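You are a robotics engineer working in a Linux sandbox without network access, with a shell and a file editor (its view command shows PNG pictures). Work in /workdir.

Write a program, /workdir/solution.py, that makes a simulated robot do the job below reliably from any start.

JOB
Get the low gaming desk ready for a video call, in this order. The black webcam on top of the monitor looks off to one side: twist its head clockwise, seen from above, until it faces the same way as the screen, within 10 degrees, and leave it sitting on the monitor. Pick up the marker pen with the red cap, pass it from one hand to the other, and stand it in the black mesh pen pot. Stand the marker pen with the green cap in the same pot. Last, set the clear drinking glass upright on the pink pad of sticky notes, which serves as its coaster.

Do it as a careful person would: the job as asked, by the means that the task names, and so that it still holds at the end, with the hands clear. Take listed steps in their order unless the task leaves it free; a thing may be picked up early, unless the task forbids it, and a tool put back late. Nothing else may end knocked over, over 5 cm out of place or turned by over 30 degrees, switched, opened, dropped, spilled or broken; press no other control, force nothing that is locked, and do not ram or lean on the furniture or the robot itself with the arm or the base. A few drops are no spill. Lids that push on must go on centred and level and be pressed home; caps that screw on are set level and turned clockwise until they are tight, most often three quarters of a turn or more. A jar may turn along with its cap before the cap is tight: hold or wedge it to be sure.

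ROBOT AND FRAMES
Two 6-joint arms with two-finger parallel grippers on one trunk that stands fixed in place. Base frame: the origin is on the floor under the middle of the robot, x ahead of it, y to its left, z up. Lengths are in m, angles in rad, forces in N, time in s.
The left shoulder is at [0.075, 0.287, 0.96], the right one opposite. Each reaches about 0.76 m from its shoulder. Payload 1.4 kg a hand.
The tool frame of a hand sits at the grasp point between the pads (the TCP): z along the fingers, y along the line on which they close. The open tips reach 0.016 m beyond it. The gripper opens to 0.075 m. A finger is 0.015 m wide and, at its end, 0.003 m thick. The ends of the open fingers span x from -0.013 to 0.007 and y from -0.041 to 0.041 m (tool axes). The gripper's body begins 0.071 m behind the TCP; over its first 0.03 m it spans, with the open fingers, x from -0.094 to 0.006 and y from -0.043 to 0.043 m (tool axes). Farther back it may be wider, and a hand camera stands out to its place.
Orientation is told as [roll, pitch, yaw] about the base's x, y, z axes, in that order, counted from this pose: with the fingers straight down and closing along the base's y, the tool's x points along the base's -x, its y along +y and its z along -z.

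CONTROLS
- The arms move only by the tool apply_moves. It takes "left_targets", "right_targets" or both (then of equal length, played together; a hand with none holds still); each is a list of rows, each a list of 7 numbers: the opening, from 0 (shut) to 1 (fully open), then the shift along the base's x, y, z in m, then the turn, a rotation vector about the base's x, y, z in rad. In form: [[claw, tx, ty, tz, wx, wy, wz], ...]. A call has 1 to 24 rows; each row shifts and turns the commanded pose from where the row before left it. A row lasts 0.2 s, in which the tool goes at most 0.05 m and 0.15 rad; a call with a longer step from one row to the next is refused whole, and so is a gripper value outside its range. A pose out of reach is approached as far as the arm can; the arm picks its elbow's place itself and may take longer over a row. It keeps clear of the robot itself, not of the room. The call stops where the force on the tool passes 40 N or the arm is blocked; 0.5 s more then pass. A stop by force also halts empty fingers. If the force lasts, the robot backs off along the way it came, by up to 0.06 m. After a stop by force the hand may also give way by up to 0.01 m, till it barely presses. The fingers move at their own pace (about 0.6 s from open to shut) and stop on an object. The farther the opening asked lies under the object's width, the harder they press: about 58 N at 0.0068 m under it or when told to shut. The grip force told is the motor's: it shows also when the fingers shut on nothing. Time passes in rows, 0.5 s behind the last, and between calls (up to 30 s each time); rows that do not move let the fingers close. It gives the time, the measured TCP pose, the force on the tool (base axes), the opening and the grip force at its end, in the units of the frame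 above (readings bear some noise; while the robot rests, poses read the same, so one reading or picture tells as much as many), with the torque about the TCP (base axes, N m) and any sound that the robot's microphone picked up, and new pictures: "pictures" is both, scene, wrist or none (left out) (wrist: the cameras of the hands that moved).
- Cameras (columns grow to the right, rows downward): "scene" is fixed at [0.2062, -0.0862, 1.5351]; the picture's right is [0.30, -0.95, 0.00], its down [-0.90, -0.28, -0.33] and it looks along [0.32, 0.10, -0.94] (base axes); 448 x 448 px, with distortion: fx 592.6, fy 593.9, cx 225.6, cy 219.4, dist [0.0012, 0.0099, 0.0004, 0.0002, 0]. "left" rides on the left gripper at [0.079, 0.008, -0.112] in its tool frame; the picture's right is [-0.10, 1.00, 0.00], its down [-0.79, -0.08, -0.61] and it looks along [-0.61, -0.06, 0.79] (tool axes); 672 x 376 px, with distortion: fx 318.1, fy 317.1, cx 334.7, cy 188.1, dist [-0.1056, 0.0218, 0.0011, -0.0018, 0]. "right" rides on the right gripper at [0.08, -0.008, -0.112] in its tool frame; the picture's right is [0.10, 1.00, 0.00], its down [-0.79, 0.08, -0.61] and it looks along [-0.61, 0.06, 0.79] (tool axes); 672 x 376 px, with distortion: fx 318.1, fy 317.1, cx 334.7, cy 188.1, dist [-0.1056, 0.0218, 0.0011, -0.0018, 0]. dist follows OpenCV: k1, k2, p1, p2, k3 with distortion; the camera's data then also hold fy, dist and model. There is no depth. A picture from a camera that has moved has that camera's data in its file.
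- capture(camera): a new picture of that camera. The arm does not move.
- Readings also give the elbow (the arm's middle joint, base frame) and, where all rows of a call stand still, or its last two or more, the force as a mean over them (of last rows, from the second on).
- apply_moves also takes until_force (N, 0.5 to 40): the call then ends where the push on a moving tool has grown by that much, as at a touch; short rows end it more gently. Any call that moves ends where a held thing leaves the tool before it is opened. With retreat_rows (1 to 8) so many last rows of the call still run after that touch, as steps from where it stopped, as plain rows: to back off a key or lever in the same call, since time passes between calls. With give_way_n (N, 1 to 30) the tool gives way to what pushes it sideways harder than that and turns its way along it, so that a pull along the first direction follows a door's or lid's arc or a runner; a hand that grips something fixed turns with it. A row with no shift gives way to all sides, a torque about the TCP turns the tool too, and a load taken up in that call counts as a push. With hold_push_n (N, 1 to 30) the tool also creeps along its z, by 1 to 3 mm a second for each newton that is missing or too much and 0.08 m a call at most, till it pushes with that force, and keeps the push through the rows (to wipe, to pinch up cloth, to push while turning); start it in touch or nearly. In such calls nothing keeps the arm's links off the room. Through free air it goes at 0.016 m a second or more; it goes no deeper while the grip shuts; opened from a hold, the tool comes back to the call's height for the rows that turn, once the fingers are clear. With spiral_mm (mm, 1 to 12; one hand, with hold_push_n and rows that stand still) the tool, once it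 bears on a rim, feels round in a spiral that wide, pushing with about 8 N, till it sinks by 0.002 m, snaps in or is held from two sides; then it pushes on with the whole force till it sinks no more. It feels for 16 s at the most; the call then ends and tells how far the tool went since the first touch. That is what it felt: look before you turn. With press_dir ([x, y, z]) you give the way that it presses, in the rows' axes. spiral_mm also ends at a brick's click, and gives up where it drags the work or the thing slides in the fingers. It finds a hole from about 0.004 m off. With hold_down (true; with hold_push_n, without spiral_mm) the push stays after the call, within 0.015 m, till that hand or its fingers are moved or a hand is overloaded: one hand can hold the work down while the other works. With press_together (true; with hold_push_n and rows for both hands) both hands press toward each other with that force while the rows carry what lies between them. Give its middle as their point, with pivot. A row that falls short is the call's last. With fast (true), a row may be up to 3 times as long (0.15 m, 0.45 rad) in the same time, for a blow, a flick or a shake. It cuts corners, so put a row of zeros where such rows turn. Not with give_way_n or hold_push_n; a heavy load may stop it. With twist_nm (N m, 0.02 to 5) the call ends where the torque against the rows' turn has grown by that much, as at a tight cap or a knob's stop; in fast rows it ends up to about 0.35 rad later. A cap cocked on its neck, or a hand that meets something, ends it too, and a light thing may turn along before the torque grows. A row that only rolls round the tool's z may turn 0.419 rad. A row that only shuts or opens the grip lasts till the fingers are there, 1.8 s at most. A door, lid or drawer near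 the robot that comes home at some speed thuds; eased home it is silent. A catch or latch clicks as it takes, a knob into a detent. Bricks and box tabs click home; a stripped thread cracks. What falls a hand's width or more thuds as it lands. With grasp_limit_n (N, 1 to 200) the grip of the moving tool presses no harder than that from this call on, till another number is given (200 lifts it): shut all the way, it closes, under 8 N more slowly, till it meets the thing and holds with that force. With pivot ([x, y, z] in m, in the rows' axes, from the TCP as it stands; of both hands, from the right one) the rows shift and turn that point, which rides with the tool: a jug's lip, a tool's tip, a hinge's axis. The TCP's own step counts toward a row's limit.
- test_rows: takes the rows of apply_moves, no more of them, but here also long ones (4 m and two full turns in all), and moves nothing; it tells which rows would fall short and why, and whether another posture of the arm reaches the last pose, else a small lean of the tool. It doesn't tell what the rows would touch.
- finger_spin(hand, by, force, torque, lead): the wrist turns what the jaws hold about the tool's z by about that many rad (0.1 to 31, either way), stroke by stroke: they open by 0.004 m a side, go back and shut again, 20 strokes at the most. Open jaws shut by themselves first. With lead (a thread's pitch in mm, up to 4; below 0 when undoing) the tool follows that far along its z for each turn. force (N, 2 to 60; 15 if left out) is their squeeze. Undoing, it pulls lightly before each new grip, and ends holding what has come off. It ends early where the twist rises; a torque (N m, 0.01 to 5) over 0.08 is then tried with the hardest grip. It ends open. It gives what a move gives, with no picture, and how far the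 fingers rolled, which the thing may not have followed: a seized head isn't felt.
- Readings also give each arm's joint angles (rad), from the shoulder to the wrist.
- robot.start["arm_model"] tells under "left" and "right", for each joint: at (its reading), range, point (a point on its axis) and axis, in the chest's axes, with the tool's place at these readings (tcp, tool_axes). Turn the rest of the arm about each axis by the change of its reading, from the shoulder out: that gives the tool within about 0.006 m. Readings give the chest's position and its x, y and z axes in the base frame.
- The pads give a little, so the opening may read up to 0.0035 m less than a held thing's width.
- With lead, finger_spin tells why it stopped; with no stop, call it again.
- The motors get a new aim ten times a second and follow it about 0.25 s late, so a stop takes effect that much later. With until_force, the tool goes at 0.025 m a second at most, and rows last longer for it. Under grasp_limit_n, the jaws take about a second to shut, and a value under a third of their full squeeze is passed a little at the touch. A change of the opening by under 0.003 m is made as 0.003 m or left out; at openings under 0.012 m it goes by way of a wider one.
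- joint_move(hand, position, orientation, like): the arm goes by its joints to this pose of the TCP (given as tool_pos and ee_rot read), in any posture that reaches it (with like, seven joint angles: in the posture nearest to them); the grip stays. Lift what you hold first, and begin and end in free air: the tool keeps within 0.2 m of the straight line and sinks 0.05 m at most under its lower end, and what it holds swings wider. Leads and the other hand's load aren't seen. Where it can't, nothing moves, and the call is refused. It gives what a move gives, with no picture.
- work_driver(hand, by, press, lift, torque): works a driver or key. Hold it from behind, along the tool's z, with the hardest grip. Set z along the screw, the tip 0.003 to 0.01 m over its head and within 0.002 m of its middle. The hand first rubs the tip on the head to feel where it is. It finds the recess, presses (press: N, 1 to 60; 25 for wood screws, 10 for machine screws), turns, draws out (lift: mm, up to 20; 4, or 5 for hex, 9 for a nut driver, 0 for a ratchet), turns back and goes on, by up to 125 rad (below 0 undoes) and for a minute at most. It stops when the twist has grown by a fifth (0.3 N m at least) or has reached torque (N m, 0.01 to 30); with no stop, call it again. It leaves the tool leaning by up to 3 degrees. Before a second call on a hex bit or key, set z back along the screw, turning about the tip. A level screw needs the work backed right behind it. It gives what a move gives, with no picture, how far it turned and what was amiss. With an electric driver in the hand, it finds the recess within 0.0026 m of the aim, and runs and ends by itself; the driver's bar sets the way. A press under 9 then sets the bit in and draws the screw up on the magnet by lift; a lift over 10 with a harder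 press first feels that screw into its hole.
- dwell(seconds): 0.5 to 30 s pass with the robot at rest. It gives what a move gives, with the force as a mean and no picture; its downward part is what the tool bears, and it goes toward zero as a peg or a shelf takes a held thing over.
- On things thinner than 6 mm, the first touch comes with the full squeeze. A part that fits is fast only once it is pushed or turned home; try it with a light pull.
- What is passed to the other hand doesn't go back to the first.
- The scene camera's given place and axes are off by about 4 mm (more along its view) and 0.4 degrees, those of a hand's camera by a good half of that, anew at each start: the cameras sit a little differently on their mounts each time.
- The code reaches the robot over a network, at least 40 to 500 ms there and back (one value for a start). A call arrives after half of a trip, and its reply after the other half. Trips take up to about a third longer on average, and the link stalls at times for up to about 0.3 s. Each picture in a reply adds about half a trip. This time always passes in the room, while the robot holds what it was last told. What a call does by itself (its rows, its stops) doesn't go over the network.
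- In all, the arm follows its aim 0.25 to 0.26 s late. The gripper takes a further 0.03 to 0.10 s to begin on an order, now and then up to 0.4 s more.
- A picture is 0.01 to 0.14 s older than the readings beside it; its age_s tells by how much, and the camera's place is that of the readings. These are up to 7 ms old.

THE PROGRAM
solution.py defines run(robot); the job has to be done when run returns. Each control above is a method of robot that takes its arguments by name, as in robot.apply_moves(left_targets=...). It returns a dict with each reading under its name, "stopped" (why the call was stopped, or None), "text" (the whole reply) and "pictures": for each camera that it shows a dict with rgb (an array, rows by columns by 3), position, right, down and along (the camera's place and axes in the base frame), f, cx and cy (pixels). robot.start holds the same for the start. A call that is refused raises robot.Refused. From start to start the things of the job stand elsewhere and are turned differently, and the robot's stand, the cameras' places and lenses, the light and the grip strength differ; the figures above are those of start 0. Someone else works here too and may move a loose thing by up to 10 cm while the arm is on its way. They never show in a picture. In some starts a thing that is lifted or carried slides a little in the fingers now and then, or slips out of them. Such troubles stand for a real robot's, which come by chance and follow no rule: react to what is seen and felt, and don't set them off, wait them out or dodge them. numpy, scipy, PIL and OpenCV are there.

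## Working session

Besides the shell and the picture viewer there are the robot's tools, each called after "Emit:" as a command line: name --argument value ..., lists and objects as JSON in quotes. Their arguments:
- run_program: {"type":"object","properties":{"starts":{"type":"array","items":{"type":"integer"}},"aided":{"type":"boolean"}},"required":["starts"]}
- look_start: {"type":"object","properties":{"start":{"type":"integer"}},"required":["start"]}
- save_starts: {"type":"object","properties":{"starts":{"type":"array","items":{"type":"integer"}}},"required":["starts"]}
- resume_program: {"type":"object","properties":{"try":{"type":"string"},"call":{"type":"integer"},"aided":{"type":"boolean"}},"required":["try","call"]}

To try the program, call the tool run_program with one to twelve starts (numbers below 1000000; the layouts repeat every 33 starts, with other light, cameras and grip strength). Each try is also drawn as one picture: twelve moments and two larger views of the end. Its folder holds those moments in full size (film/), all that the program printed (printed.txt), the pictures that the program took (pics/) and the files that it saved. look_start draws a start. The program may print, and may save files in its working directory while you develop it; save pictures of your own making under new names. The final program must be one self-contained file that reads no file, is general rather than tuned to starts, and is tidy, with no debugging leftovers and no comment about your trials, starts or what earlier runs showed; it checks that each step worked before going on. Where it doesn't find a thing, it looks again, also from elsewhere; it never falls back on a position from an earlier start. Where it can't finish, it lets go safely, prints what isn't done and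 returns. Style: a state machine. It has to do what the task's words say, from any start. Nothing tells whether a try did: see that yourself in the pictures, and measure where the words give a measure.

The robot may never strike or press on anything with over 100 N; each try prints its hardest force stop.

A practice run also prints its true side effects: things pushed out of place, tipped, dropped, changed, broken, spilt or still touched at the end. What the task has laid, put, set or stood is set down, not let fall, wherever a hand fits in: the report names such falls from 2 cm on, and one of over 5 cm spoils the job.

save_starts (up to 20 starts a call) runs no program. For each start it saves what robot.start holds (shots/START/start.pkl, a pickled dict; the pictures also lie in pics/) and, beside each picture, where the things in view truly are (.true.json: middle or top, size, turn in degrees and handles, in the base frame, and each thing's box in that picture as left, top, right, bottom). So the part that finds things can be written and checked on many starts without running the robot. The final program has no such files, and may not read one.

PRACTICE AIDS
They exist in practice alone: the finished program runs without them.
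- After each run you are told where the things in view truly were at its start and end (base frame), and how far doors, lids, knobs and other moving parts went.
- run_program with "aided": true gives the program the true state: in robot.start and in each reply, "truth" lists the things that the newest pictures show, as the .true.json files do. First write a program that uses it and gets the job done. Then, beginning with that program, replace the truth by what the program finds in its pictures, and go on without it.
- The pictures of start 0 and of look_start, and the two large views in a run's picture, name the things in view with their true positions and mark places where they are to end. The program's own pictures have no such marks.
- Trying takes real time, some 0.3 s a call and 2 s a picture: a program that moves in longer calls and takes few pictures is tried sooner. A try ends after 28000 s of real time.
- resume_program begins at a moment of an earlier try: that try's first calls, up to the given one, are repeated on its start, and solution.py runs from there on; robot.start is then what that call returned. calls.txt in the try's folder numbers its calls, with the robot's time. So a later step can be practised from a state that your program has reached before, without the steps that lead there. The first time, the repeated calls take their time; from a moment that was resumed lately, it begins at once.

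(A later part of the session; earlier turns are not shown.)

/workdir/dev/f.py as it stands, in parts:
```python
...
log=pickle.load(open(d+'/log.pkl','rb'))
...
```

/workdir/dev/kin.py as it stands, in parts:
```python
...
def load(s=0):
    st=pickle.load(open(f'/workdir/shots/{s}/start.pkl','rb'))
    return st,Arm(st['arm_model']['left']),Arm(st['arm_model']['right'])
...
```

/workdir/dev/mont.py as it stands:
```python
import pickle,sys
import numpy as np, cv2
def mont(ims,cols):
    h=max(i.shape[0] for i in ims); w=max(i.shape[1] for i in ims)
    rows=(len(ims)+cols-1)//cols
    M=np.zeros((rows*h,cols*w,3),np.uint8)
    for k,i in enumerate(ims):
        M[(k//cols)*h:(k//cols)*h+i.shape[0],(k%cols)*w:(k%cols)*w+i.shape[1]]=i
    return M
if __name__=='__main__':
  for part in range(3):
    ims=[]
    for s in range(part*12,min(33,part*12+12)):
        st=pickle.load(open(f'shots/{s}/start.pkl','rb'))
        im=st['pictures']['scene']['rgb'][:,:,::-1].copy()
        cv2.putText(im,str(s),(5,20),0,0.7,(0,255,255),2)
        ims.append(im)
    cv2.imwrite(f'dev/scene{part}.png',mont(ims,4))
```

Emit:
run_program --starts '[17,21,24,25,26,28,29,30,31,32]' --aided true

```text
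start 17: the program ran to its end; ended at 439 s after 240 calls; force stops 0; side effects: none; picture: runs/020_start17/film.png
truly, at the start (base frame, m): webcam head middle [0.513, 0.046, 0.739], turned to 40.0 degrees (shut -60.0, open 60.0); marker pen middle [0.293, 0.04, 0.409], turned -90.0 degrees; pen pot middle [0.302, -0.1, 0.357], turned -90.0 degrees; marker pen middle [0.317, 0.04, 0.409], turned -90.0 degrees; tumbler middle [0.305, 0.04, 0.354], turned -90.0 degrees; sticky notes middle [0.305, -0.195, 0.313], turned -90.0 degrees; webcam middle [0.519, 0.046, 0.695], turned -90.0 degrees
truly, at the end (base frame, m): webcam head middle [0.512, 0.043, 0.739], turned to 0.8 degrees (shut -60.0, open 60.0); marker pen middle [0.29, -0.095, 0.376], turned 140.0 degrees; pen pot middle [0.302, -0.1, 0.357], turned -90.0 degrees; marker pen middle [0.302, -0.078, 0.379], turned 153.0 degrees; tumbler middle [0.305, -0.195, 0.364], turned -84.0 degrees; sticky notes middle [0.305, -0.195, 0.313], turned -90.0 degrees; decimal key middle [0.377, -0.201, 0.332], slid to -0.0 (shut 0.0, open 0.004); webcam middle [0.519, 0.043, 0.695], turned -92.0 degrees; keypad enter key middle [0.386, -0.219, 0.333], slid to -0.0 (shut 0.0, open 0.004); keypad zero key middle [0.377, -0.182, 0.332], slid to -0.0 (shut 0.0, open 0.004); forward mouse button middle [0.391, -0.262, 0.33], slid to -0.0 (shut 0.0, open 0.001); mouse middle [0.379, -0.292, 0.329], turned -99.0 degrees; keypad three key middle [0.396, -0.201, 0.333], slid to -0.0 (shut 0.0, open 0.004); forward arrow key middle [0.378, -0.159, 0.332], slid to -0.0 (shut 0.0, open 0.004); keypad two key middle [0.396, -0.182, 0.333], slid to -0.0 (shut 0.0, open 0.004); lamp plug middle [0.209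, 0.49, 0.5], turned -6.0 degrees
truly, parts that move: webcam head turns from -60 (shut) to 60 (open) degrees: 40 at the start, 0.8 to 40 on the way, 0.8 at the end; monitor screen turns from -4 (shut) to 15 (open) degrees: -0 at the start, -0.2 to -0 on the way, -0.2 at the end; keypad zero key slides from 0 (shut) to 4 (open) mm: -0 at the start, -0 to -0 on the way, -0 at the end; forward arrow key slides from 0 (shut) to 4 (open) mm: -0 at the start, -0 to -0 on the way, -0 at the end; decimal key slides from 0 (shut) to 4 (open) mm: -0 at the start, -0 to -0 on the way, -0 at the end; keypad two key slides from 0 (shut) to 4 (open) mm: -0 at the start, -0 to -0 on the way, -0 at the end; keypad one key slides from 0 (shut) to 4 (open) mm: -0 at the start, -0 to -0 on the way, -0 at the end; down arrow key slides from 0 (shut) to 4 (open) mm: -0 at the start, -0 to -0 on the way, -0 at the end
The job is done.

start 21: the program ran to its end; ended at 448 s after 256 calls; force stops 0; side effects: none; picture: runs/020_start21/film.png
truly, at the start (base frame, m): webcam head middle [0.563, 0.096, 0.739], turned to 40.0 degrees (shut -60.0, open 60.0); marker pen middle [0.343, 0.09, 0.409], turned -90.0 degrees; pen pot middle [0.352, -0.05, 0.357], turned -90.0 degrees; marker pen middle [0.367, 0.09, 0.409], turned -90.0 degrees; tumbler middle [0.355, 0.09, 0.354], turned -90.0 degrees; sticky notes middle [0.355, -0.145, 0.313], turned -90.0 degrees; webcam middle [0.569, 0.096, 0.695], turned -90.0 degrees
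truly, at the end (base frame, m): webcam head middle [0.562, 0.093, 0.739], turned to -0.7 degrees (shut -60.0, open 60.0); marker pen middle [0.347, -0.053, 0.374], turned 177.0 degrees; pen pot middle [0.352, -0.05, 0.357], turned -90.0 degrees; marker pen middle [0.345, -0.032, 0.378], turned -178.0 degrees; tumbler middle [0.36, -0.142, 0.364], turned -116.0 degrees; sticky notes middle [0.355, -0.145, 0.313], turned -90.0 degrees; webcam middle [0.569, 0.093, 0.695], turned -91.0 degrees; headset middle [0.407, 0.303, 0.37], turned -90.0 degrees; headset volume wheel middle [0.354, 0.224, 0.336], turned to 120.0 degrees (shut 0.0, open 240.0); menu mouse button middle [0.458, -0.263, 0.334], slid to -0.0 (shut 0.0, open 0.001); scroll wheel middle [0.464, -0.247, 0.334], turned to -0.0 degrees (shut 0.0, open 360.0); mouse middle [0.429, -0.242, 0.329], turned -99.0 degrees; main mouse button middle [0.464, -0.231, 0.334], slid to -0.0 (shut 0.0, open 0.001); lamp cord middle [0.329, 0.464, 0.359]; keypad enter key middle [0.436, -0.169, 0.333], slid to -0.0 (shut 0.0, open 0.004); control key middle [0.434, 0.191, 0.332], slid to -0.0 (shut 0.0, open 0.004)
truly, parts that move: webcam head turns from -60 (shut) to 60 (open) degrees: 40 at the start, -0.7 to 40 on the way, -0.7 at the end; monitor screen turns from -4 (shut) to 15 (open) degrees: -0 at the start, -0.2 to -0 on the way, -0.2 at the end; decimal key slides from 0 (shut) to 4 (open) mm: -0 at the start, -0 to -0 on the way, -0 at the end; keypad enter key slides from 0 (shut) to 4 (open) mm: -0 at the start, -0 to -0 on the way, -0 at the end; keypad zero key slides from 0 (shut) to 4 (open) mm: -0 at the start, -0 to -0 on the way, -0 at the end; keypad three key slides from 0 (shut) to 4 (open) mm: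 -0 at the start, -0 to -0 on the way, -0 at the end; forward arrow key slides from 0 (shut) to 4 (open) mm: -0 at the start, -0 to -0 on the way, -0 at the end; keypad two key slides from 0 (shut) to 4 (open) mm: -0 at the start, -0 to -0 on the way, -0 at the end
find_webcam: the left hand was stopped (stopped in row 14 (left hand): the arm was blocked; the commanded pose is now the measured one)
The job is done.

start 24: the program ran to its end; ended at 756 s after 604 calls; force stops 0; side effects: brush pot was pushed out of place; picture: runs/020_start24/film.png
truly, at the start (base frame, m): webcam head middle [0.563, 0.096, 0.739], turned to 40.0 degrees (shut -60.0, open 60.0); marker pen middle [0.343, 0.09, 0.409], turned -90.0 degrees; pen pot middle [0.352, -0.05, 0.357], turned -90.0 degrees; marker pen middle [0.367, 0.09, 0.409], turned -90.0 degrees; tumbler middle [0.355, 0.09, 0.354], turned -90.0 degrees; sticky notes middle [0.355, -0.145, 0.313], turned -90.0 degrees; webcam middle [0.569, 0.096, 0.695], turned -90.0 degrees
truly, at the end (base frame, m): webcam head middle [0.561, 0.094, 0.739], turned to -0.6 degrees (shut -60.0, open 60.0); marker pen middle [0.355, -0.075, 0.374], turned -166.0 degrees; pen pot middle [0.359, -0.067, 0.357], turned -59.0 degrees; marker pen middle [0.378, -0.067, 0.377], turned -77.0 degrees; tumbler middle [0.367, 0.054, 0.354], turned -73.0 degrees; sticky notes middle [0.355, -0.145, 0.313], turned -90.0 degrees; headset middle [0.408, 0.303, 0.37], turned -90.0 degrees; webcam middle [0.569, 0.094, 0.695], turned -91.0 degrees; menu mouse button middle [0.459, -0.263, 0.334], slid to -0.0 (shut 0.0, open 0.001); scroll wheel middle [0.464, -0.247, 0.334], turned to -0.0 degrees (shut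 0.0, open 360.0); main mouse button middle [0.464, -0.23, 0.334], slid to -0.0 (shut 0.0, open 0.001); mouse middle [0.429, -0.241, 0.329], turned -99.0 degrees; headset volume wheel middle [0.354, 0.225, 0.336], turned to 120.0 degrees (shut 0.0, open 240.0); lamp cord middle [0.329, 0.464, 0.359]; keypad enter key middle [0.437, -0.169, 0.333], slid to -0.0 (shut 0.0, open 0.004); decimal key middle [0.428, -0.15, 0.332], slid to -0.0 (shut 0.0, open 0.004)
truly, parts that move: webcam head turns from -60 (shut) to 60 (open) degrees: 40 at the start, -0.6 to 40 on the way, -0.6 at the end; monitor screen turns from -4 (shut) to 15 (open) degrees: -0 at the start, -0.2 to -0 on the way, -0.2 at the end; decimal key slides from 0 (shut) to 4 (open) mm: -0 at the start, -0 to -0 on the way, -0 at the end; keypad enter key slides from 0 (shut) to 4 (open) mm: -0 at the start, -0 to -0 on the way, -0 at the end; keypad zero key slides from 0 (shut) to 4 (open) mm: -0 at the start, -0 to -0 on the way, -0 at the end; keypad three key slides from 0 (shut) to 4 (open) mm: -0 at the start, -0 to -0 on the way, -0 at the end; keypad two key slides from 0 (shut) to 4 (open) mm: -0 at the start, -0 to -0 on the way, -0 at the end; forward arrow key slides from 0 (shut) to 4 (open) mm: -0 at the start, -0 to -0 on the way, -0 at the end
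pick_glass: the glass is not in the right hand
pick_glass: the glass is not in the right hand
pick_glass: the glass is not in the right hand
pick_glass: the right hand was stopped (right hand out of reach, approached as far as the arm can)
pick_glass: the glass is not in the right hand
pick_glass: the glass is not in the right hand
Not done: set the glass on the pad; take the hands clear

start 25: the program ran to its end; ended at 469 s after 247 calls; force stops 0; side effects: none; picture: runs/020_start25/film.png
truly, at the start (base frame, m): webcam head middle [0.563, 0.046, 0.739], turned to 40.0 degrees (shut -60.0, open 60.0); marker pen middle [0.343, 0.04, 0.409], turned -90.0 degrees; pen pot middle [0.352, -0.1, 0.357], turned -90.0 degrees; marker pen middle [0.367, 0.04, 0.409], turned -90.0 degrees; tumbler middle [0.355, 0.04, 0.354], turned -90.0 degrees; sticky notes middle [0.355, -0.195, 0.313], turned -90.0 degrees; webcam middle [0.569, 0.046, 0.695], turned -90.0 degrees; extension lead plug middle [0.309, 0.486, 0.76], turned -6.0 degrees; monitor screen middle [0.561, -0.011, 0.524], turned to -0.0 degrees (shut -4.0, open 15.0)
truly, at the end (base frame, m): webcam head middle [0.562, 0.043, 0.739], turned to 0.4 degrees (shut -60.0, open 60.0); marker pen middle [0.345, -0.105, 0.374], turned 165.0 degrees; pen pot middle [0.352, -0.1, 0.357], turned -90.0 degrees; marker pen middle [0.343, -0.082, 0.378], turned 170.0 degrees; tumbler middle [0.358, -0.195, 0.364], turned -81.0 degrees; sticky notes middle [0.355, -0.195, 0.313], turned -90.0 degrees; decimal key middle [0.427, -0.201, 0.332], slid to -0.0 (shut 0.0, open 0.004); keypad enter key middle [0.436, -0.219, 0.333], slid to -0.0 (shut 0.0, open 0.004); lamp plug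 middle [0.259, 0.49, 0.5], turned -6.0 degrees; keypad zero key middle [0.428, -0.182, 0.332], slid to -0.0 (shut 0.0, open 0.004); forward mouse button middle [0.441, -0.262, 0.33], slid to -0.0 (shut 0.0, open 0.001); mouse middle [0.429, -0.292, 0.329], turned -99.0 degrees; keypad three key middle [0.446, -0.201, 0.333], slid to -0.0 (shut 0.0, open 0.004); forward arrow key middle [0.428, -0.159, 0.332], slid to -0.0 (shut 0.0, open 0.004); keypad two key middle [0.446, -0.182, 0.333], slid to -0.0 (shut 0.0, open 0.004); main mouse button middle [0.464, -0.281, 0.334], slid to -0.0 (shut 0.0, open 0.001)
truly, parts that move: webcam head turns from -60 (shut) to 60 (open) degrees: 40 at the start, 0.4 to 40 on the way, 0.4 at the end; monitor screen turns from -4 (shut) to 15 (open) degrees: -0 at the start, -0.2 to -0 on the way, -0.2 at the end; keypad zero key slides from 0 (shut) to 4 (open) mm: -0 at the start, -0 to -0 on the way, -0 at the end; forward arrow key slides from 0 (shut) to 4 (open) mm: -0 at the start, -0 to -0 on the way, -0 at the end; decimal key slides from 0 (shut) to 4 (open) mm: -0 at the start, -0 to -0 on the way, -0 at the end; down arrow key slides from 0 (shut) to 4 (open) mm: -0 at the start, -0 to -0 on the way, -0 at the end; keypad two key slides from 0 (shut) to 4 (open) mm: -0 at the start, -0 to -0 on the way, -0 at the end; keypad one key slides from 0 (shut) to 4 (open) mm: -0 at the start, -0 to -0 on the way, -0 at the end
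The job is done.

start 26: the program ran to its end; ended at 421 s after 236 calls; force stops 0; side effects: none; picture: runs/020_start26/film.png
truly, at the start (base frame, m): webcam head middle [0.513, 0.046, 0.739], turned to 40.0 degrees (shut -60.0, open 60.0); marker pen middle [0.293, 0.04, 0.409], turned -90.0 degrees; pen pot middle [0.302, -0.1, 0.357], turned -90.0 degrees; marker pen middle [0.317, 0.04, 0.409], turned -90.0 degrees; tumbler middle [0.305, 0.04, 0.354], turned -90.0 degrees; sticky notes middle [0.305, -0.195, 0.313], turned -90.0 degrees; webcam middle [0.519, 0.046, 0.695], turned -90.0 degrees
truly, at the end (base frame, m): webcam head middle [0.512, 0.044, 0.739], turned to 0.3 degrees (shut -60.0, open 60.0); marker pen middle [0.288, -0.103, 0.377], turned 167.0 degrees; pen pot middle [0.302, -0.1, 0.357], turned -90.0 degrees; marker pen middle [0.294, -0.084, 0.378], turned 166.0 degrees; tumbler middle [0.31, -0.194, 0.364], turned -82.0 degrees; sticky notes middle [0.305, -0.195, 0.313], turned -90.0 degrees; decimal key middle [0.377, -0.201, 0.332], slid to -0.0 (shut 0.0, open 0.004); keypad enter key middle [0.386, -0.219, 0.333], slid to -0.0 (shut 0.0, open 0.004); keypad zero key middle [0.378, -0.182, 0.332], slid to -0.0 (shut 0.0, open 0.004); forward mouse button middle [0.391, -0.262, 0.33], slid to -0.0 (shut 0.0, open 0.001); webcam middle [0.519, 0.044, 0.695], turned -92.0 degrees; mouse middle [0.379, -0.292, 0.329], turned -99.0 degrees; keypad three key middle [0.396, -0.201, 0.333], slid to -0.0 (shut 0.0, open 0.004); forward arrow key middle [0.378, -0.159, 0.332], slid to -0.0 (shut 0.0, open 0.004); keypad two key middle [0.396, -0.182, 0.333], slid to -0.0 (shut 0.0, open 0.004); lamp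 plug middle [0.209, 0.49, 0.5], turned -6.0 degrees
truly, parts that move: webcam head turns from -60 (shut) to 60 (open) degrees: 40 at the start, 0.3 to 40 on the way, 0.3 at the end; monitor screen turns from -4 (shut) to 15 (open) degrees: -0 at the start, -0.2 to -0 on the way, -0.2 at the end; keypad zero key slides from 0 (shut) to 4 (open) mm: -0 at the start, -0 to -0 on the way, -0 at the end; forward arrow key slides from 0 (shut) to 4 (open) mm: -0 at the start, -0 to -0 on the way, -0 at the end; keypad one key slides from 0 (shut) to 4 (open) mm: -0 at the start, -0 to -0 on the way, -0 at the end; keypad two key slides from 0 (shut) to 4 (open) mm: -0 at the start, -0 to -0 on the way, -0 at the end; decimal key slides from 0 (shut) to 4 (open) mm: -0 at the start, -0 to -0 on the way, -0 at the end; down arrow key slides from 0 (shut) to 4 (open) mm: -0 at the start, -0 to -0 on the way, -0 at the end
The job is done.

start 28: the program ran to its end; ended at 429 s after 238 calls; force stops 0; side effects: none; picture: runs/020_start28/film.png
truly, at the start (base frame, m): webcam head middle [0.513, 0.046, 0.739], turned to 40.0 degrees (shut -60.0, open 60.0); marker pen middle [0.293, 0.04, 0.409], turned -90.0 degrees; pen pot middle [0.302, -0.1, 0.357], turned -90.0 degrees; marker pen middle [0.317, 0.04, 0.409], turned -90.0 degrees; tumbler middle [0.305, 0.04, 0.354], turned -90.0 degrees; sticky notes middle [0.305, -0.195, 0.313], turned -90.0 degrees; webcam middle [0.519, 0.046, 0.695], turned -90.0 degrees
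truly, at the end (base frame, m): webcam head middle [0.513, 0.045, 0.739], turned to -1.7 degrees (shut -60.0, open 60.0); marker pen middle [0.286, -0.102, 0.378], turned 166.0 degrees; pen pot middle [0.302, -0.1, 0.357], turned -90.0 degrees; marker pen middle [0.296, -0.083, 0.378], turned 167.0 degrees; tumbler middle [0.306, -0.193, 0.364], turned -90.0 degrees; sticky notes middle [0.305, -0.195, 0.313], turned -90.0 degrees; decimal key middle [0.377, -0.2, 0.332], slid to -0.0 (shut 0.0, open 0.004); keypad enter key middle [0.386, -0.219, 0.333], slid to -0.0 (shut 0.0, open 0.004); webcam middle [0.519, 0.046, 0.695], turned -90.0 degrees; keypad zero key middle [0.378, -0.182, 0.332], slid to -0.0 (shut 0.0, open 0.004); forward mouse button middle [0.391, -0.262, 0.33], slid to -0.0 (shut 0.0, open 0.001); mouse middle [0.379, -0.292, 0.329], turned -99.0 degrees; keypad three key middle [0.396, -0.201, 0.333], slid to -0.0 (shut 0.0, open 0.004); forward arrow key middle [0.378, -0.159, 0.332], slid to -0.0 (shut 0.0, open 0.004); keypad two key middle [0.396, -0.182, 0.333], slid to -0.0 (shut 0.0, open 0.004); lamp plug middle [0.209, 0.49, 0.5], turned -6.0 degrees
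truly, parts that move: webcam head turns from -60 (shut) to 60 (open) degrees: 40 at the start, -1.7 to 40 on the way, -1.7 at the end; monitor screen turns from -4 (shut) to 15 (open) degrees: -0 at the start, -0.2 to -0 on the way, -0.2 at the end; keypad zero key slides from 0 (shut) to 4 (open) mm: -0 at the start, -0 to -0 on the way, -0 at the end; forward arrow key slides from 0 (shut) to 4 (open) mm: -0 at the start, -0 to -0 on the way, -0 at the end; keypad two key slides from 0 (shut) to 4 (open) mm: -0 at the start, -0 to -0 on the way, -0 at the end; keypad one key slides from 0 (shut) to 4 (open) mm: -0 at the start, -0 to -0 on the way, -0 at the end; decimal key slides from 0 (shut) to 4 (open) mm: -0 at the start, -0 to -0 on the way, -0 at the end; down arrow key slides from 0 (shut) to 4 (open) mm: -0 at the start, -0 to -0 on the way, -0 at the end
The job is done.

start 29: the program ran to its end; ended at 416 s after 242 calls; force stops 0; side effects: none; picture: runs/020_start29/film.png
truly, at the start (base frame, m): webcam head middle [0.563, 0.046, 0.739], turned to 40.0 degrees (shut -60.0, open 60.0); marker pen middle [0.343, 0.04, 0.409], turned -90.0 degrees; pen pot middle [0.352, -0.1, 0.357], turned -90.0 degrees; marker pen middle [0.367, 0.04, 0.409], turned -90.0 degrees; tumbler middle [0.355, 0.04, 0.354], turned -90.0 degrees; sticky notes middle [0.355, -0.195, 0.313], turned -90.0 degrees; webcam middle [0.569, 0.046, 0.695], turned -90.0 degrees; extension lead plug middle [0.309, 0.486, 0.76], turned -6.0 degrees
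truly, at the end (base frame, m): webcam head middle [0.562, 0.043, 0.739], turned to -0.1 degrees (shut -60.0, open 60.0); marker pen middle [0.345, -0.104, 0.374], turned 165.0 degrees; pen pot middle [0.352, -0.1, 0.357], turned -90.0 degrees; marker pen middle [0.346, -0.083, 0.378], turned 163.0 degrees; tumbler middle [0.357, -0.195, 0.364], turned -89.0 degrees; sticky notes middle [0.355, -0.195, 0.313], turned -90.0 degrees; headset middle [0.407, 0.253, 0.37], turned -90.0 degrees; webcam middle [0.569, 0.043, 0.695], turned -91.0 degrees; lamp cord middle [0.329, 0.414, 0.359]; menu mouse button middle [0.458, -0.313, 0.334], slid to -0.0 (shut 0.0, open 0.001); headset volume wheel middle [0.354, 0.174, 0.336], turned to 120.0 degrees (shut 0.0, open 240.0); forward mouse button middle [0.441, -0.262, 0.33], slid to -0.0 (shut 0.0, open 0.001); scroll wheel middle [0.464, -0.297, 0.334], turned to -0.0 degrees (shut 0.0, open 360.0); mouse middle [0.429, -0.292, 0.329], turned -99.0 degrees; main mouse button middle [0.464, -0.281, 0.334], slid to -0.0 (shut 0.0, open 0.001); keypad enter key middle [0.436, -0.219, 0.333], slid to -0.0 (shut 0.0, open 0.004)
truly, parts that move: webcam head turns from -60 (shut) to 60 (open) degrees: 40 at the start, -0.1 to 40 on the way, -0.1 at the end; monitor screen turns from -4 (shut) to 15 (open) degrees: -0 at the start, -0.2 to -0 on the way, -0.2 at the end; forward arrow key slides from 0 (shut) to 4 (open) mm: -0 at the start, -0 to -0 on the way, -0 at the end; keypad zero key slides from 0 (shut) to 4 (open) mm: -0 at the start, -0 to -0 on the way, -0 at the end; down arrow key slides from 0 (shut) to 4 (open) mm: -0 at the start, -0 to -0 on the way, -0 at the end; decimal key slides from 0 (shut) to 4 (open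) mm: -0 at the start, -0 to -0 on the way, -0 at the end; back arrow key slides from 0 (shut) to 4 (open) mm: -0 at the start, -0 to -0 on the way, -0 at the end; keypad one key slides from 0 (shut) to 4 (open) mm: -0 at the start, -0 to -0 on the way, -0 at the end
The job is done.

start 30: the program ran to its end; ended at 558 s after 317 calls; force stops 0; side effects: none; picture: runs/020_start30/film.png
truly, at the start (base frame, m): webcam head middle [0.513, 0.046, 0.739], turned to 40.0 degrees (shut -60.0, open 60.0); marker pen middle [0.293, 0.04, 0.409], turned -90.0 degrees; pen pot middle [0.302, -0.1, 0.357], turned -90.0 degrees; marker pen middle [0.317, 0.04, 0.409], turned -90.0 degrees; tumbler middle [0.305, 0.04, 0.354], turned -90.0 degrees; sticky notes middle [0.305, -0.195, 0.313], turned -90.0 degrees; webcam middle [0.519, 0.046, 0.695], turned -90.0 degrees; monitor screen middle [0.511, -0.011, 0.524], turned to -0.0 degrees (shut -4.0, open 15.0)
truly, at the end (base frame, m): webcam head middle [0.512, 0.043, 0.739], turned to 0.0 degrees (shut -60.0, open 60.0); marker pen middle [0.297, -0.1, 0.374], turned 161.0 degrees; pen pot middle [0.302, -0.1, 0.357], turned -90.0 degrees; marker pen middle [0.3, -0.079, 0.378], turned 164.0 degrees; tumbler middle [0.31, -0.191, 0.364], turned -126.0 degrees; sticky notes middle [0.305, -0.195, 0.313], turned -90.0 degrees; lamp plug middle [0.209, 0.49, 0.5], turned -6.0 degrees; decimal key middle [0.377, -0.201, 0.332], slid to -0.0 (shut 0.0, open 0.004); keypad enter key middle [0.386, -0.219, 0.333], slid to -0.0 (shut 0.0, open 0.004); keypad zero key middle [0.377, -0.182, 0.332], slid to -0.0 (shut 0.0, open 0.004); forward mouse button middle [0.391, -0.262, 0.33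], slid to -0.0 (shut 0.0, open 0.001); mouse middle [0.379, -0.292, 0.329], turned -99.0 degrees; keypad three key middle [0.396, -0.201, 0.333], slid to -0.0 (shut 0.0, open 0.004); forward arrow key middle [0.378, -0.159, 0.332], slid to -0.0 (shut 0.0, open 0.004); keypad two key middle [0.396, -0.182, 0.333], slid to -0.0 (shut 0.0, open 0.004); main mouse button middle [0.414, -0.281, 0.334], slid to -0.0 (shut 0.0, open 0.001)
truly, parts that move: webcam head turns from -60 (shut) to 60 (open) degrees: 40 at the start, 0 to 40 on the way, 0 at the end; monitor screen turns from -4 (shut) to 15 (open) degrees: -0 at the start, -0.2 to -0 on the way, -0.2 at the end; keypad zero key slides from 0 (shut) to 4 (open) mm: -0 at the start, -0 to -0 on the way, -0 at the end; forward arrow key slides from 0 (shut) to 4 (open) mm: -0 at the start, -0 to -0 on the way, -0 at the end; decimal key slides from 0 (shut) to 4 (open) mm: -0 at the start, -0 to -0 on the way, -0 at the end; keypad two key slides from 0 (shut) to 4 (open) mm: -0 at the start, -0 to -0 on the way, -0 at the end; keypad one key slides from 0 (shut) to 4 (open) mm: -0 at the start, -0 to -0 on the way, -0 at the end; down arrow key slides from 0 (shut) to 4 (open) mm: -0 at the start, -0 to -0 on the way, -0 at the end
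set_glass: the right hand was stopped (stopped in row 5 (right hand): the held thing left the tool; the commanded pose is now the measured one)
The job is done.

start 31: the program ran to its end; ended at 479 s after 235 calls; force stops 0; side effects: none; picture: runs/020_start31/film.png
truly, at the start (base frame, m): webcam head middle [0.563, 0.046, 0.739], turned to 40.0 degrees (shut -60.0, open 60.0); marker pen middle [0.343, 0.04, 0.409], turned -90.0 degrees; pen pot middle [0.352, -0.1, 0.357], turned -90.0 degrees; marker pen middle [0.367, 0.04, 0.409], turned -90.0 degrees; tumbler middle [0.355, 0.04, 0.354], turned -90.0 degrees; sticky notes middle [0.355, -0.195, 0.313], turned -90.0 degrees; webcam middle [0.569, 0.046, 0.695], turned -90.0 degrees; extension lead plug middle [0.309, 0.486, 0.76], turned -6.0 degrees
truly, at the end (base frame, m): webcam head middle [0.562, 0.043, 0.739], turned to 0.3 degrees (shut -60.0, open 60.0); marker pen middle [0.337, -0.103, 0.377], turned 161.0 degrees; pen pot middle [0.352, -0.1, 0.357], turned -90.0 degrees; marker pen middle [0.344, -0.085, 0.378], turned 157.0 degrees; tumbler middle [0.356, -0.195, 0.364], turned -85.0 degrees; sticky notes middle [0.355, -0.195, 0.313], turned -90.0 degrees; lamp plug middle [0.259, 0.49, 0.5], turned -6.0 degrees; headset middle [0.407, 0.253, 0.37], turned -90.0 degrees; webcam middle [0.569, 0.043, 0.695], turned -92.0 degrees; lamp cord middle [0.329, 0.414, 0.359]; menu mouse button middle [0.458, -0.313, 0.334], slid to -0.0 (shut 0.0, open 0.001); forward mouse button middle [0.441, -0.262, 0.33], slid to -0.0 (shut 0.0, open 0.001); headset volume wheel middle [0.354, 0.174, 0.336], turned to 120.0 degrees (shut 0.0, open 240.0); scroll wheel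 middle [0.464, -0.297, 0.334], turned to -0.0 degrees (shut 0.0, open 360.0); mouse middle [0.429, -0.292, 0.329], turned -99.0 degrees; main mouse button middle [0.464, -0.281, 0.334], slid to -0.0 (shut 0.0, open 0.001)
truly, parts that move: webcam head turns from -60 (shut) to 60 (open) degrees: 40 at the start, 0.3 to 40 on the way, 0.3 at the end; monitor screen turns from -4 (shut) to 15 (open) degrees: -0 at the start, -0.2 to -0 on the way, -0.2 at the end; forward arrow key slides from 0 (shut) to 4 (open) mm: -0 at the start, -0 to -0 on the way, -0 at the end; keypad zero key slides from 0 (shut) to 4 (open) mm: -0 at the start, -0 to -0 on the way, -0 at the end; down arrow key slides from 0 (shut) to 4 (open) mm: -0 at the start, -0 to -0 on the way, -0 at the end; decimal key slides from 0 (shut) to 4 (open) mm: -0 at the start, -0 to -0 on the way, -0 at the end; back arrow key slides from 0 (shut) to 4 (open) mm: -0 at the start, -0 to -0 on the way, -0 at the end; keypad one key slides from 0 (shut) to 4 (open) mm: -0 at the start, -0 to -0 on the way, -0 at the end
The job is done.

start 32: the program ran to its end; ended at 421 s after 243 calls; force stops 0; side effects: none; picture: runs/020_start32/film.png
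truly, at the start (base frame, m): webcam head middle [0.513, 0.046, 0.739], turned to 40.0 degrees (shut -60.0, open 60.0); marker pen middle [0.293, 0.04, 0.409], turned -90.0 degrees; pen pot middle [0.302, -0.1, 0.357], turned -90.0 degrees; marker pen middle [0.317, 0.04, 0.409], turned -90.0 degrees; tumbler middle [0.305, 0.04, 0.354], turned -90.0 degrees; sticky notes middle [0.305, -0.195, 0.313], turned -90.0 degrees; webcam middle [0.519, 0.046, 0.695], turned -90.0 degrees; monitor screen middle [0.511, -0.011, 0.524], turned to -0.0 degrees (shut -4.0, open 15.0)
truly, at the end (base frame, m): webcam head middle [0.512, 0.044, 0.739], turned to 0.3 degrees (shut -60.0, open 60.0); marker pen middle [0.292, -0.093, 0.377], turned 150.0 degrees; pen pot middle [0.302, -0.1, 0.357], turned -90.0 degrees; marker pen middle [0.304, -0.078, 0.379], turned 156.0 degrees; tumbler middle [0.307, -0.194, 0.364], turned -102.0 degrees; sticky notes middle [0.305, -0.195, 0.313], turned -90.0 degrees; decimal key middle [0.377, -0.201, 0.332], slid to -0.0 (shut 0.0, open 0.004); keypad enter key middle [0.386, -0.219, 0.333], slid to -0.0 (shut 0.0, open 0.004); lamp plug middle [0.209, 0.49, 0.5], turned -6.0 degrees; keypad zero key middle [0.377, -0.182, 0.332], slid to -0.0 (shut 0.0, open 0.004); forward mouse button middle [0.391, -0.262, 0.33], slid to -0.0 (shut 0.0, open 0.001); mouse middle [0.379, -0.292, 0.329], turned -99.0 degrees; keypad three key middle [0.396, -0.201, 0.333], slid to -0.0 (shut 0.0, open 0.004); forward arrow key middle [0.378, -0.159, 0.332], slid to -0.0 (shut 0.0, open 0.004); keypad two key middle [0.396, -0.182, 0.333], slid to -0.0 (shut 0.0, open 0.004); main mouse button middle [0.414, -0.281, 0.334], slid to -0.0 (shut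 0.0, open 0.001)
truly, parts that move: webcam head turns from -60 (shut) to 60 (open) degrees: 40 at the start, 0.3 to 40 on the way, 0.3 at the end; monitor screen turns from -4 (shut) to 15 (open) degrees: -0 at the start, -0.2 to -0 on the way, -0.2 at the end; keypad zero key slides from 0 (shut) to 4 (open) mm: -0 at the start, -0 to -0 on the way, -0 at the end; forward arrow key slides from 0 (shut) to 4 (open) mm: -0 at the start, -0 to -0 on the way, -0 at the end; keypad one key slides from 0 (shut) to 4 (open) mm: -0 at the start, -0 to -0 on the way, -0 at the end; keypad two key slides from 0 (shut) to 4 (open) mm: -0 at the start, -0 to -0 on the way, -0 at the end; decimal key slides from 0 (shut) to 4 (open) mm: -0 at the start, -0 to -0 on the way, -0 at the end; down arrow key slides from 0 (shut) to 4 (open) mm: -0 at the start, -0 to -0 on the way, -0 at the end
The job is done.
```

```bash
cd /workdir; sed -n '1,3p;/^== find_glass/,$p' runs/020_start24/notes.txt | cut -c1-210 | grep -v "^trouble l\|^==" | head -60; echo; sed -n '/^== find_glass/,$p' runs/020_start30/notes.txt | cut -c1-210 | grep -v "^trouble l\|^==" | head -16; grep -h peak runs/020*/notes.txt | tr '\n' ' '
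```

```text
survey [526.8 -37.2 489.9] [ 330.7 -154.8  322.6] 0.95 [331.9 -59.9 407.9] 0.61 [342.3  77.5 401.9] [331.6  78.8 411.1] [355.2  77.9 411.9]
seek glass [343.5  72.3 401.9] [] 0.72
seek pad [ 329.9 -158.7  319.9] [-3.4] 0.91
gfound r [ 279.6 -205.3  585.9] w 74.9 g 0.0 pen[352,-50,357] y-90 t0 tum[355,90,354] y-90 t0 sti[355,-145,313] y-90 t0
plan right [45. 25.  0.] [ 329.9 -158.7  411.9] [ 0. 25.  0.]
near [343.2  74.7 401.9] 0.58
gat r [380.8  61.6 418.7] w 15.8 g 0.0 miss [-13.9 -16.2 -17.8  -1.4   1.5   0. ] pen[352,-50,357] y-90 t0 tum[355,90,354] y-90 t0 sti[355,-145,313] y-90 t0
ggrip r [380.3  61.1 418.7] w 0.0 g 14.5 miss [-13.5 -15.7 -17.8  -1.3   1.4   0. ] pen[352,-50,357] y-90 t0 tum[355,90,354] y-90 t0 sti[355,-145,313] y-90 t0
TROUBLE the glass is not in the right hand
trouble r [380.3  61.1 418.7] w 0.0 g 14.5 mar[346,-53,374] y172 t58 mar[344,-32,378] y173 t69
seek glass [343.5  72.6 401.9] [] 0.72
seek pad [ 329.8 -158.6  319.9] [-3.4] 0.95
gfound r [ 275.  -210.8  583.9] w 74.9 g 0.1 pen[352,-50,357] y-90 t0 tum[355,90,354] y-90 t0 sti[355,-145,313] y-90 t0
plan right [45. 25.  0.] [ 329.8 -158.6  411.9] [ 0. 25.  0.]
near [343.1  74.4 401.9] 0.58
gat r [381.5  62.7 419.4] w 15.8 g 0.0 miss [-14.8 -17.7 -18.5  -1.8   1.5  -0. ] pen[352,-50,357] y-90 t0 tum[355,90,354] y-90 t0 sti[355,-145,313] y-90 t0
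ggrip r [380.7  63.2 419.6] w 0.0 g 10.0 miss [-14.  -18.2 -18.7  -1.8   1.5  -0.1] pen[352,-50,357] y-90 t0 tum[355,90,354] y-90 t0 sti[355,-145,313] y-90 t0
TROUBLE the glass is not in the right hand
trouble r [380.7  63.2 419.6] w 0.0 g 10.0 mar[346,-53,374] y172 t58 mar[344,-32,378] y173 t69
seek glass [343.6  72.9 401.9] [] 0.72
seek pad [ 330.1 -158.6  319.9] [-3.5] 0.95
gfound r [ 273.5 -210.3  583.9] w 74.9 g 0.1 pen[352,-50,357] y-90 t0 tum[355,90,354] y-90 t0 sti[355,-145,313] y-90 t0
plan right [45. 25.  0.] [ 330.1 -158.6  411.9] [ 0. 25.  0.]
near [343.1  75.9 401.9] 0.59
gat r [386.1  65.3 422.5] w 15.8 g 0.0 miss [-19.3 -18.8 -21.6  -2.2   2.1   0.1] pen[352,-50,357] y-90 t0 tum[355,90,354] y-90 t0 sti[355,-145,313] y-90 t0
ggrip r [387.3  67.2 423.8] w 0.0 g 10.2 miss [-20.5 -20.7 -22.9  -2.6   2.3   0.1] pen[352,-50,357] y-90 t0 tum[355,90,354] y-90 t0 sti[355,-145,313] y-90 t0
TROUBLE the glass is not in the right hand
trouble r [387.3  67.2 423.8] w 0.0 g 10.2 mar[346,-53,374] y172 t58 mar[344,-32,378] y173 t69
seek glass [344.   72.8 401.9] [] 0.73
seek pad [ 330.2 -158.5  319.9] [-3.3] 0.95
gfound r [ 275.2 -210.2  585.4] w 74.9 g 0.0 pen[352,-50,357] y-90 t0 tum[355,90,354] y-90 t0 sti[355,-145,313] y-90 t0
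plan right [45. 25.  0.] [ 330.2 -158.5  411.9] [ 0. 25.  0.]
near [342.5  75.3 401.9] 0.58
TROUBLE the right hand was stopped (right hand out of reach, approached as far as the arm can)
trouble r [378.9  62.5 419. ] w 15.8 g 0.0 mar[346,-53,374] y172 t58 mar[344,-32,378] y173 t69
seek glass [343.8  73.1 401.9] [] 0.73
seek pad [ 329.8 -158.7  319.9] [-3.3] 0.94
gfound r [ 265.  -224.4  566.7] w 74.9 g 0.2 pen[352,-50,357] y-90 t0 tum[355,90,354] y-90 t0 sti[355,-145,313] y-90 t0
plan left [ 0. 30.  0.] [343.8  26.9 401.9] [ 0. 30.  0.]
near [345.7  71.9 401.9] 0.49
gat l [340.8 110.6 395.2] w 15.8 g 0.1 miss [ 0.8 -1.2 -0.3 -0.  -0.4  0.1] pen[352,-50,357] y-90 t0 tum[355,90,354] y-90 t0 sti[355,-145,313] y-90 t0
ggrip l [341.2 111.3 395. ] w 5.6 g 33.1 miss [ 0.4 -1.9 -0.1 -0.1 -0.5  0.1] pen[352,-50,357] y-90 t0 tum[355,91,355] y-90 t1 sti[355,-145,313] y-90 t0
gup l [339.9 110.3 414.2] w 5.6 g 33.0 miss [ 1.8 -0.9  0.7  0.  -0.5  0. ] pen[352,-50,357] y-90 t0 tum[354,91,374] y-90 t1 sti[355,-145,313] y-90 t0
ghover l [341.   64.8 414.6] w 5.6 g 33.0 miss [-1.2 -0.4  0.3  0.1  0.2  0. ] pen[352,-50,357] y-90 t0 tum[358,46,375] y-90 t1 sti[355,-145,313] y-90 t0
glow l [339.7  65.4 407.4] w 5.6 g 33.0 miss [ 0.  -1.  -0.5 -0.1 -0.1 -0.1] pen[352,-50,357] y-90 t0 tum[357,46,367] y-90 t1 sti[355,-145,313] y-90 t0
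gdown l [339.7  63.9 394.8] w 5.6 g 33.0 miss [ 0.1  0.4  0.1 -0.  -0.1  0.1] pen[352,-50,357] y-90 t0 tum[357,45,355] y-90 t1 sti[355,-145,313] y-90 t0
grest l [340.3  64.9 394.6] w 5.6 g 33.1 miss [-0.5 -0.5  0.3 -0.3 -0.2 -0. ] pen[352,-50,357] y-90 t0 tum[357,45,355] y-90 t1 sti[355,-145,313] y-90 t0
gout l [326.1  67.9 488.7] w 16.5 g 0.1 pen[352,-50,357] y-90 t0 tum[357,44,354] y-90 t0 sti[355,-145,313] y-90 t0
seek glass [343.7  27.8 401.9] [] 0.66
seek pad [ 330.1 -158.6  319.9] [-3.3] 0.94
gfound r [ 261.3 -226.8  567.2] w 74.9 g 0.0 pen[352,-50,357] y-90 t0 tum[357,44,354] y-90 t0 sti[355,-145,313] y-90 t0
plan right [45. 20.  0.] [ 330.1 -158.6  411.9] [ 0. 20.  0.]
near [342.8  30.1 401.9] 0.42
gat r [376.1   4.  403.6] w 17.5 g 8.7 miss [-9.6 -3.3 -8.8  0.1  1.7  0.3] pen[390,-40,371] y-56 t37 tum[366,48,355] y-73 t0 sti[355,-145,313] y-90 t0
ggrip r [375.1   4.7 403.8] w 16.2 g 29.7 miss [-8.6 -3.9 -8.9  0.1  1.4  0.3] pen[389,-40,371] y-55 t37 tum[366,49,354] y-75 t0 sti[355,-145,313] y-90 t0
TROUBLE the glass is not in the right hand
trouble r [375.1   4.7 403.8] w 16.2 g 29.7 mar[392,-36,388] y112 t94 mar[385,-19,383] y102 t101
seek glass [351.9  32.4 401.9] [] 0.7
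seek pad [ 329.6 -159.4  319.9] [-3.5] 0.93
gfound r [ 263.4 -226.1  573.1] w 74.9 g 0.0 pen[363,-67,357] y-65 t0 tum[366,49,354] y-75 t0 sti[355,-146,313] y-90 t0

seek glass [305.8  30.8 400. ] [] 0.62
seek pad [ 293.6 -206.3  318. ] [-2.8] 0.9
gfound r [ 242.4 -255.   585. ] w 75.1 g 0.0 pen[302,-100,357] y-90 t0 tum[305,40,354] y-90 t0 sti[305,-195,313] y-90 t0
plan right [ 0. 20.  0.] [ 293.6 -206.3  410. ] [ 0. 20.  0.]
near [303.9  29.9 400. ] 0.56
gat r [299.5  -8.6 392.7] w 16.2 g 0.1 miss [0.4 0.9 0.2 0.  0.1 0.2] pen[302,-100,357] y-90 t0 tum[305,40,354] y-90 t0 sti[305,-195,313] y-90 t0
ggrip r [300.2  -8.7 392.4] w 5.1 g 31.3 miss [-0.3  1.1  0.6  0.1  0.  -0.1] pen[302,-100,357] y-90 t0 tum[304,40,355] y-89 t0 sti[305,-195,313] y-90 t0
gup r [299.6  -8.2 412.2] w 5.1 g 30.7 miss [ 0.3  0.5  0.7 -0.5  0.1  0.1] pen[302,-100,357] y-90 t0 tum[301,38,373] y-89 t1 sti[305,-195,313] y-90 t0
TROUBLE the right hand was stopped (stopped in row 5 (right hand): the held thing left the tool; the commanded pose is now the measured one)
trouble r [307.2   1.6 460.3] w 0.0 g 7.2 mar[297,-100,374] y161 t59 mar[300,-79,378] y164 t68
seek glass [304.4  -6.9 400. ] [] 0.59
seek pad [ 293.3 -206.2  318. ] [-2.9] 0.89
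gfound r [ 242.7 -255.6  585.9] w 75.1 g 0.2 pen[302,-100,357] y-90 t0 tum[305,1,354] y-88 t0 sti[305,-195,313] y-90 t0
plan right [45. 20.  0.] [ 293.3 -206.2  410. ] [ 0. 20.  0.]
near [302.3 -11.4 400. ] 0.5
gat r [326.  -41.2 392.8] w 16.2 g 0.1 miss [ 0.1  0.5  0.1 -0.2 -0.1 -0.1] pen[302,-100,357] y-90 t0 tum[305,1,354] y-88 t0 sti[305,-195,313] y-90 t0
peak 288008 peak 293036 peak 318272 peak 292632 peak 290328 peak 287836 peak 290596 peak 305588 peak 291740 peak 288836 
```

```bash
cd /workdir/dev; cat w.py f.py | head -40; python3 - <<'E'
import pickle,numpy as np
np.set_printoptions(precision=3,suppress=True,linewidth=170)
L=pickle.load(open('/workdir/runs/020_start21/log.pkl','rb'))
print(np.array(L[0][3]['arm_model']['left']['range']).T)
for i,(t,n,kw,r) in enumerate(L):
    if n=='apply_moves' and r['stopped']:
        print(i,np.array(L[i-1][3]['left_joint angles']),L[i-1][3]['left_tool_pos']); print(np.array(kw['left_targets'])); print(r['text'][:900])
E
```

```text
import sys,cv2,numpy as np,pickle,glob,fnmatch
sys.path.insert(0,'/workdir/dev')
from mont import mont
def pics(pattern,tags):
    for d in sorted(sum([glob.glob('/workdir/runs/'+p) for p in pattern.split(',')],[])):
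        log=pickle.load(open(d+'/log.pkl','rb'))
        for i,(tag,name,kw,r) in enumerate(log):
            if any(fnmatch.fnmatch(tag,t) or t==str(i) for t in tags):
                for c,p in (r.get('pictures') or {}).items():
                    yield d.split('/')[-1],f'{i} {tag}',c,p
if __name__=='__main__':
    out,cols,sc,g,pattern,tags=sys.argv[1],int(sys.argv[2]),float(sys.argv[3]),float(sys.argv[4]),sys.argv[5],sys.argv[6].split(',')
    crop=[int(v) for v in sys.argv[7].split(',')] if len(sys.argv)>7 else None
    ims=[]
    for d,tag,c,p in pics(pattern,tags):
        im=p['rgb'][:,:,::-1]
        if crop: im=im[crop[1]:crop[3],crop[0]:crop[2]]
        im=(255*(im/255.)**g).astype(np.uint8)
        im=cv2.resize(im,None,fx=sc,fy=sc,interpolation=cv2.INTER_CUBIC if sc>1 else cv2.INTER_AREA)
        cv2.putText(im,d[9:]+': '+tag,(5,15),0,0.45,(0,255,255),1); ims.append(im)
    cv2.imwrite(out,mont(ims,cols))
import pickle,sys,glob,numpy as np
np.set_printoptions(precision=1,suppress=True,linewidth=200)
d=glob.glob('/workdir/runs/'+sys.argv[1])[0]; a,b=int(sys.argv[2]),int(sys.argv[3])
log=pickle.load(open(d+'/log.pkl','rb'))
for i,(tag,name,kw,r) in enumerate(log):
    if a<=i<=b and name=='apply_moves':
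        for h in('left','right'):
            if h+'_targets' in kw:
                rows=np.array(kw[h+'_targets'])
                print(i,h[0],len(rows),'cmd',rows[:,1:4].sum(0)*1e3,'pos',np.array(r[h+'_tool_pos'])*1e3,'F',np.array(r[h+'_wrist_force']),'w',round(r[h+'_width']*1e3,1),'q',np.round(np.array(r[h+'_joint angles'])[[0,1,3,4,5,6]],3).tolist(),(r['stopped'] or '')[:30])
[[-2.583 -1.536  0.     0.035 -1.536  0.035 -2.059]
 [ 3.019  2.059  0.     3.054  1.536  3.107  2.059]]
54 [ 0.208  1.274  0.     0.293  1.485  0.881 -1.36 ] [0.5624, 0.1196, 0.8681]
[[ 1.    -0.001 -0.003  0.007  0.015 -0.022  0.027]
 [ 1.    -0.006  0.002 -0.001  0.009  0.003  0.066]
 [ 1.    -0.009  0.002 -0.002  0.013  0.004  0.099]
 [ 1.    -0.009  0.002 -0.002  0.013  0.004  0.099]
 [ 1.    -0.009  0.002 -0.001  0.013  0.004  0.099]
 [ 1.    -0.009  0.002 -0.001  0.013  0.004  0.099]
 [ 1.    -0.009  0.003 -0.001  0.013  0.004  0.099]
 [ 1.    -0.009  0.003 -0.001  0.013  0.004  0.099]
 [ 1.    -0.009  0.003 -0.001  0.013  0.004  0.099]
 [ 1.    -0.009  0.003 -0.001  0.013  0.004  0.099]
 [ 1.    -0.009  0.003 -0.001  0.013  0.004  0.099]
 [ 1.    -0.01   0.003 -0.001  0.013  0.004  0.098]
 [ 1.    -0.006  0.002 -0.001  0.009  0.002  0.066]
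 [ 1.    -0.003  0.001 -0.     0.005  0.001  0.033]]
clock: 124.4
left_tool_pos: [0.4396, 0.1531, 0.8468]
left_ee_rot: [0.016, -0.494, -0.442]
left_wrist_force: [-5.4, 2.1, -2.0]
left_wrist_torque: [-0.02, -0.07, 0.01]
left_width: 0.0746
left_gripper_force: 0.1
left_joint angles: [0.368, 0.365, 0.0, 1.976, 0.307, 1.552, -0.065]
left_elbow: [0.167, 0.2592, 1.207]
right_tool_pos: [0.3513, -0.3214, 0.8621]
right_ee_rot: [0.0, -0.187, 0.171]
right_wrist_force: [-0.4, 0.2, 0.0]
right_wrist_torque: [0.03, 0.03, 0.0]
right_width: 0.0036
right_gripper_force: 0.1
right_joint angles: [-0.063, 0.173, 0.0, 2.105, 0.681, 1.527, -0.23]
right_elbow: [0.1251, -0.3039, 1.22]
left joints allow a turn about the tool's z of: [2.094, -2.094]
chest position: [0.0001, 0.0, 0.96]
chest axes: [[1.0, 0.0, 0.0], [0.0, 1.0, 0.0], [0.0, 0.0, 1.0]]
stops so far: 1
stopped in row 14 (left hand): the arm was blocked; the commanded pose is now the measured one
```

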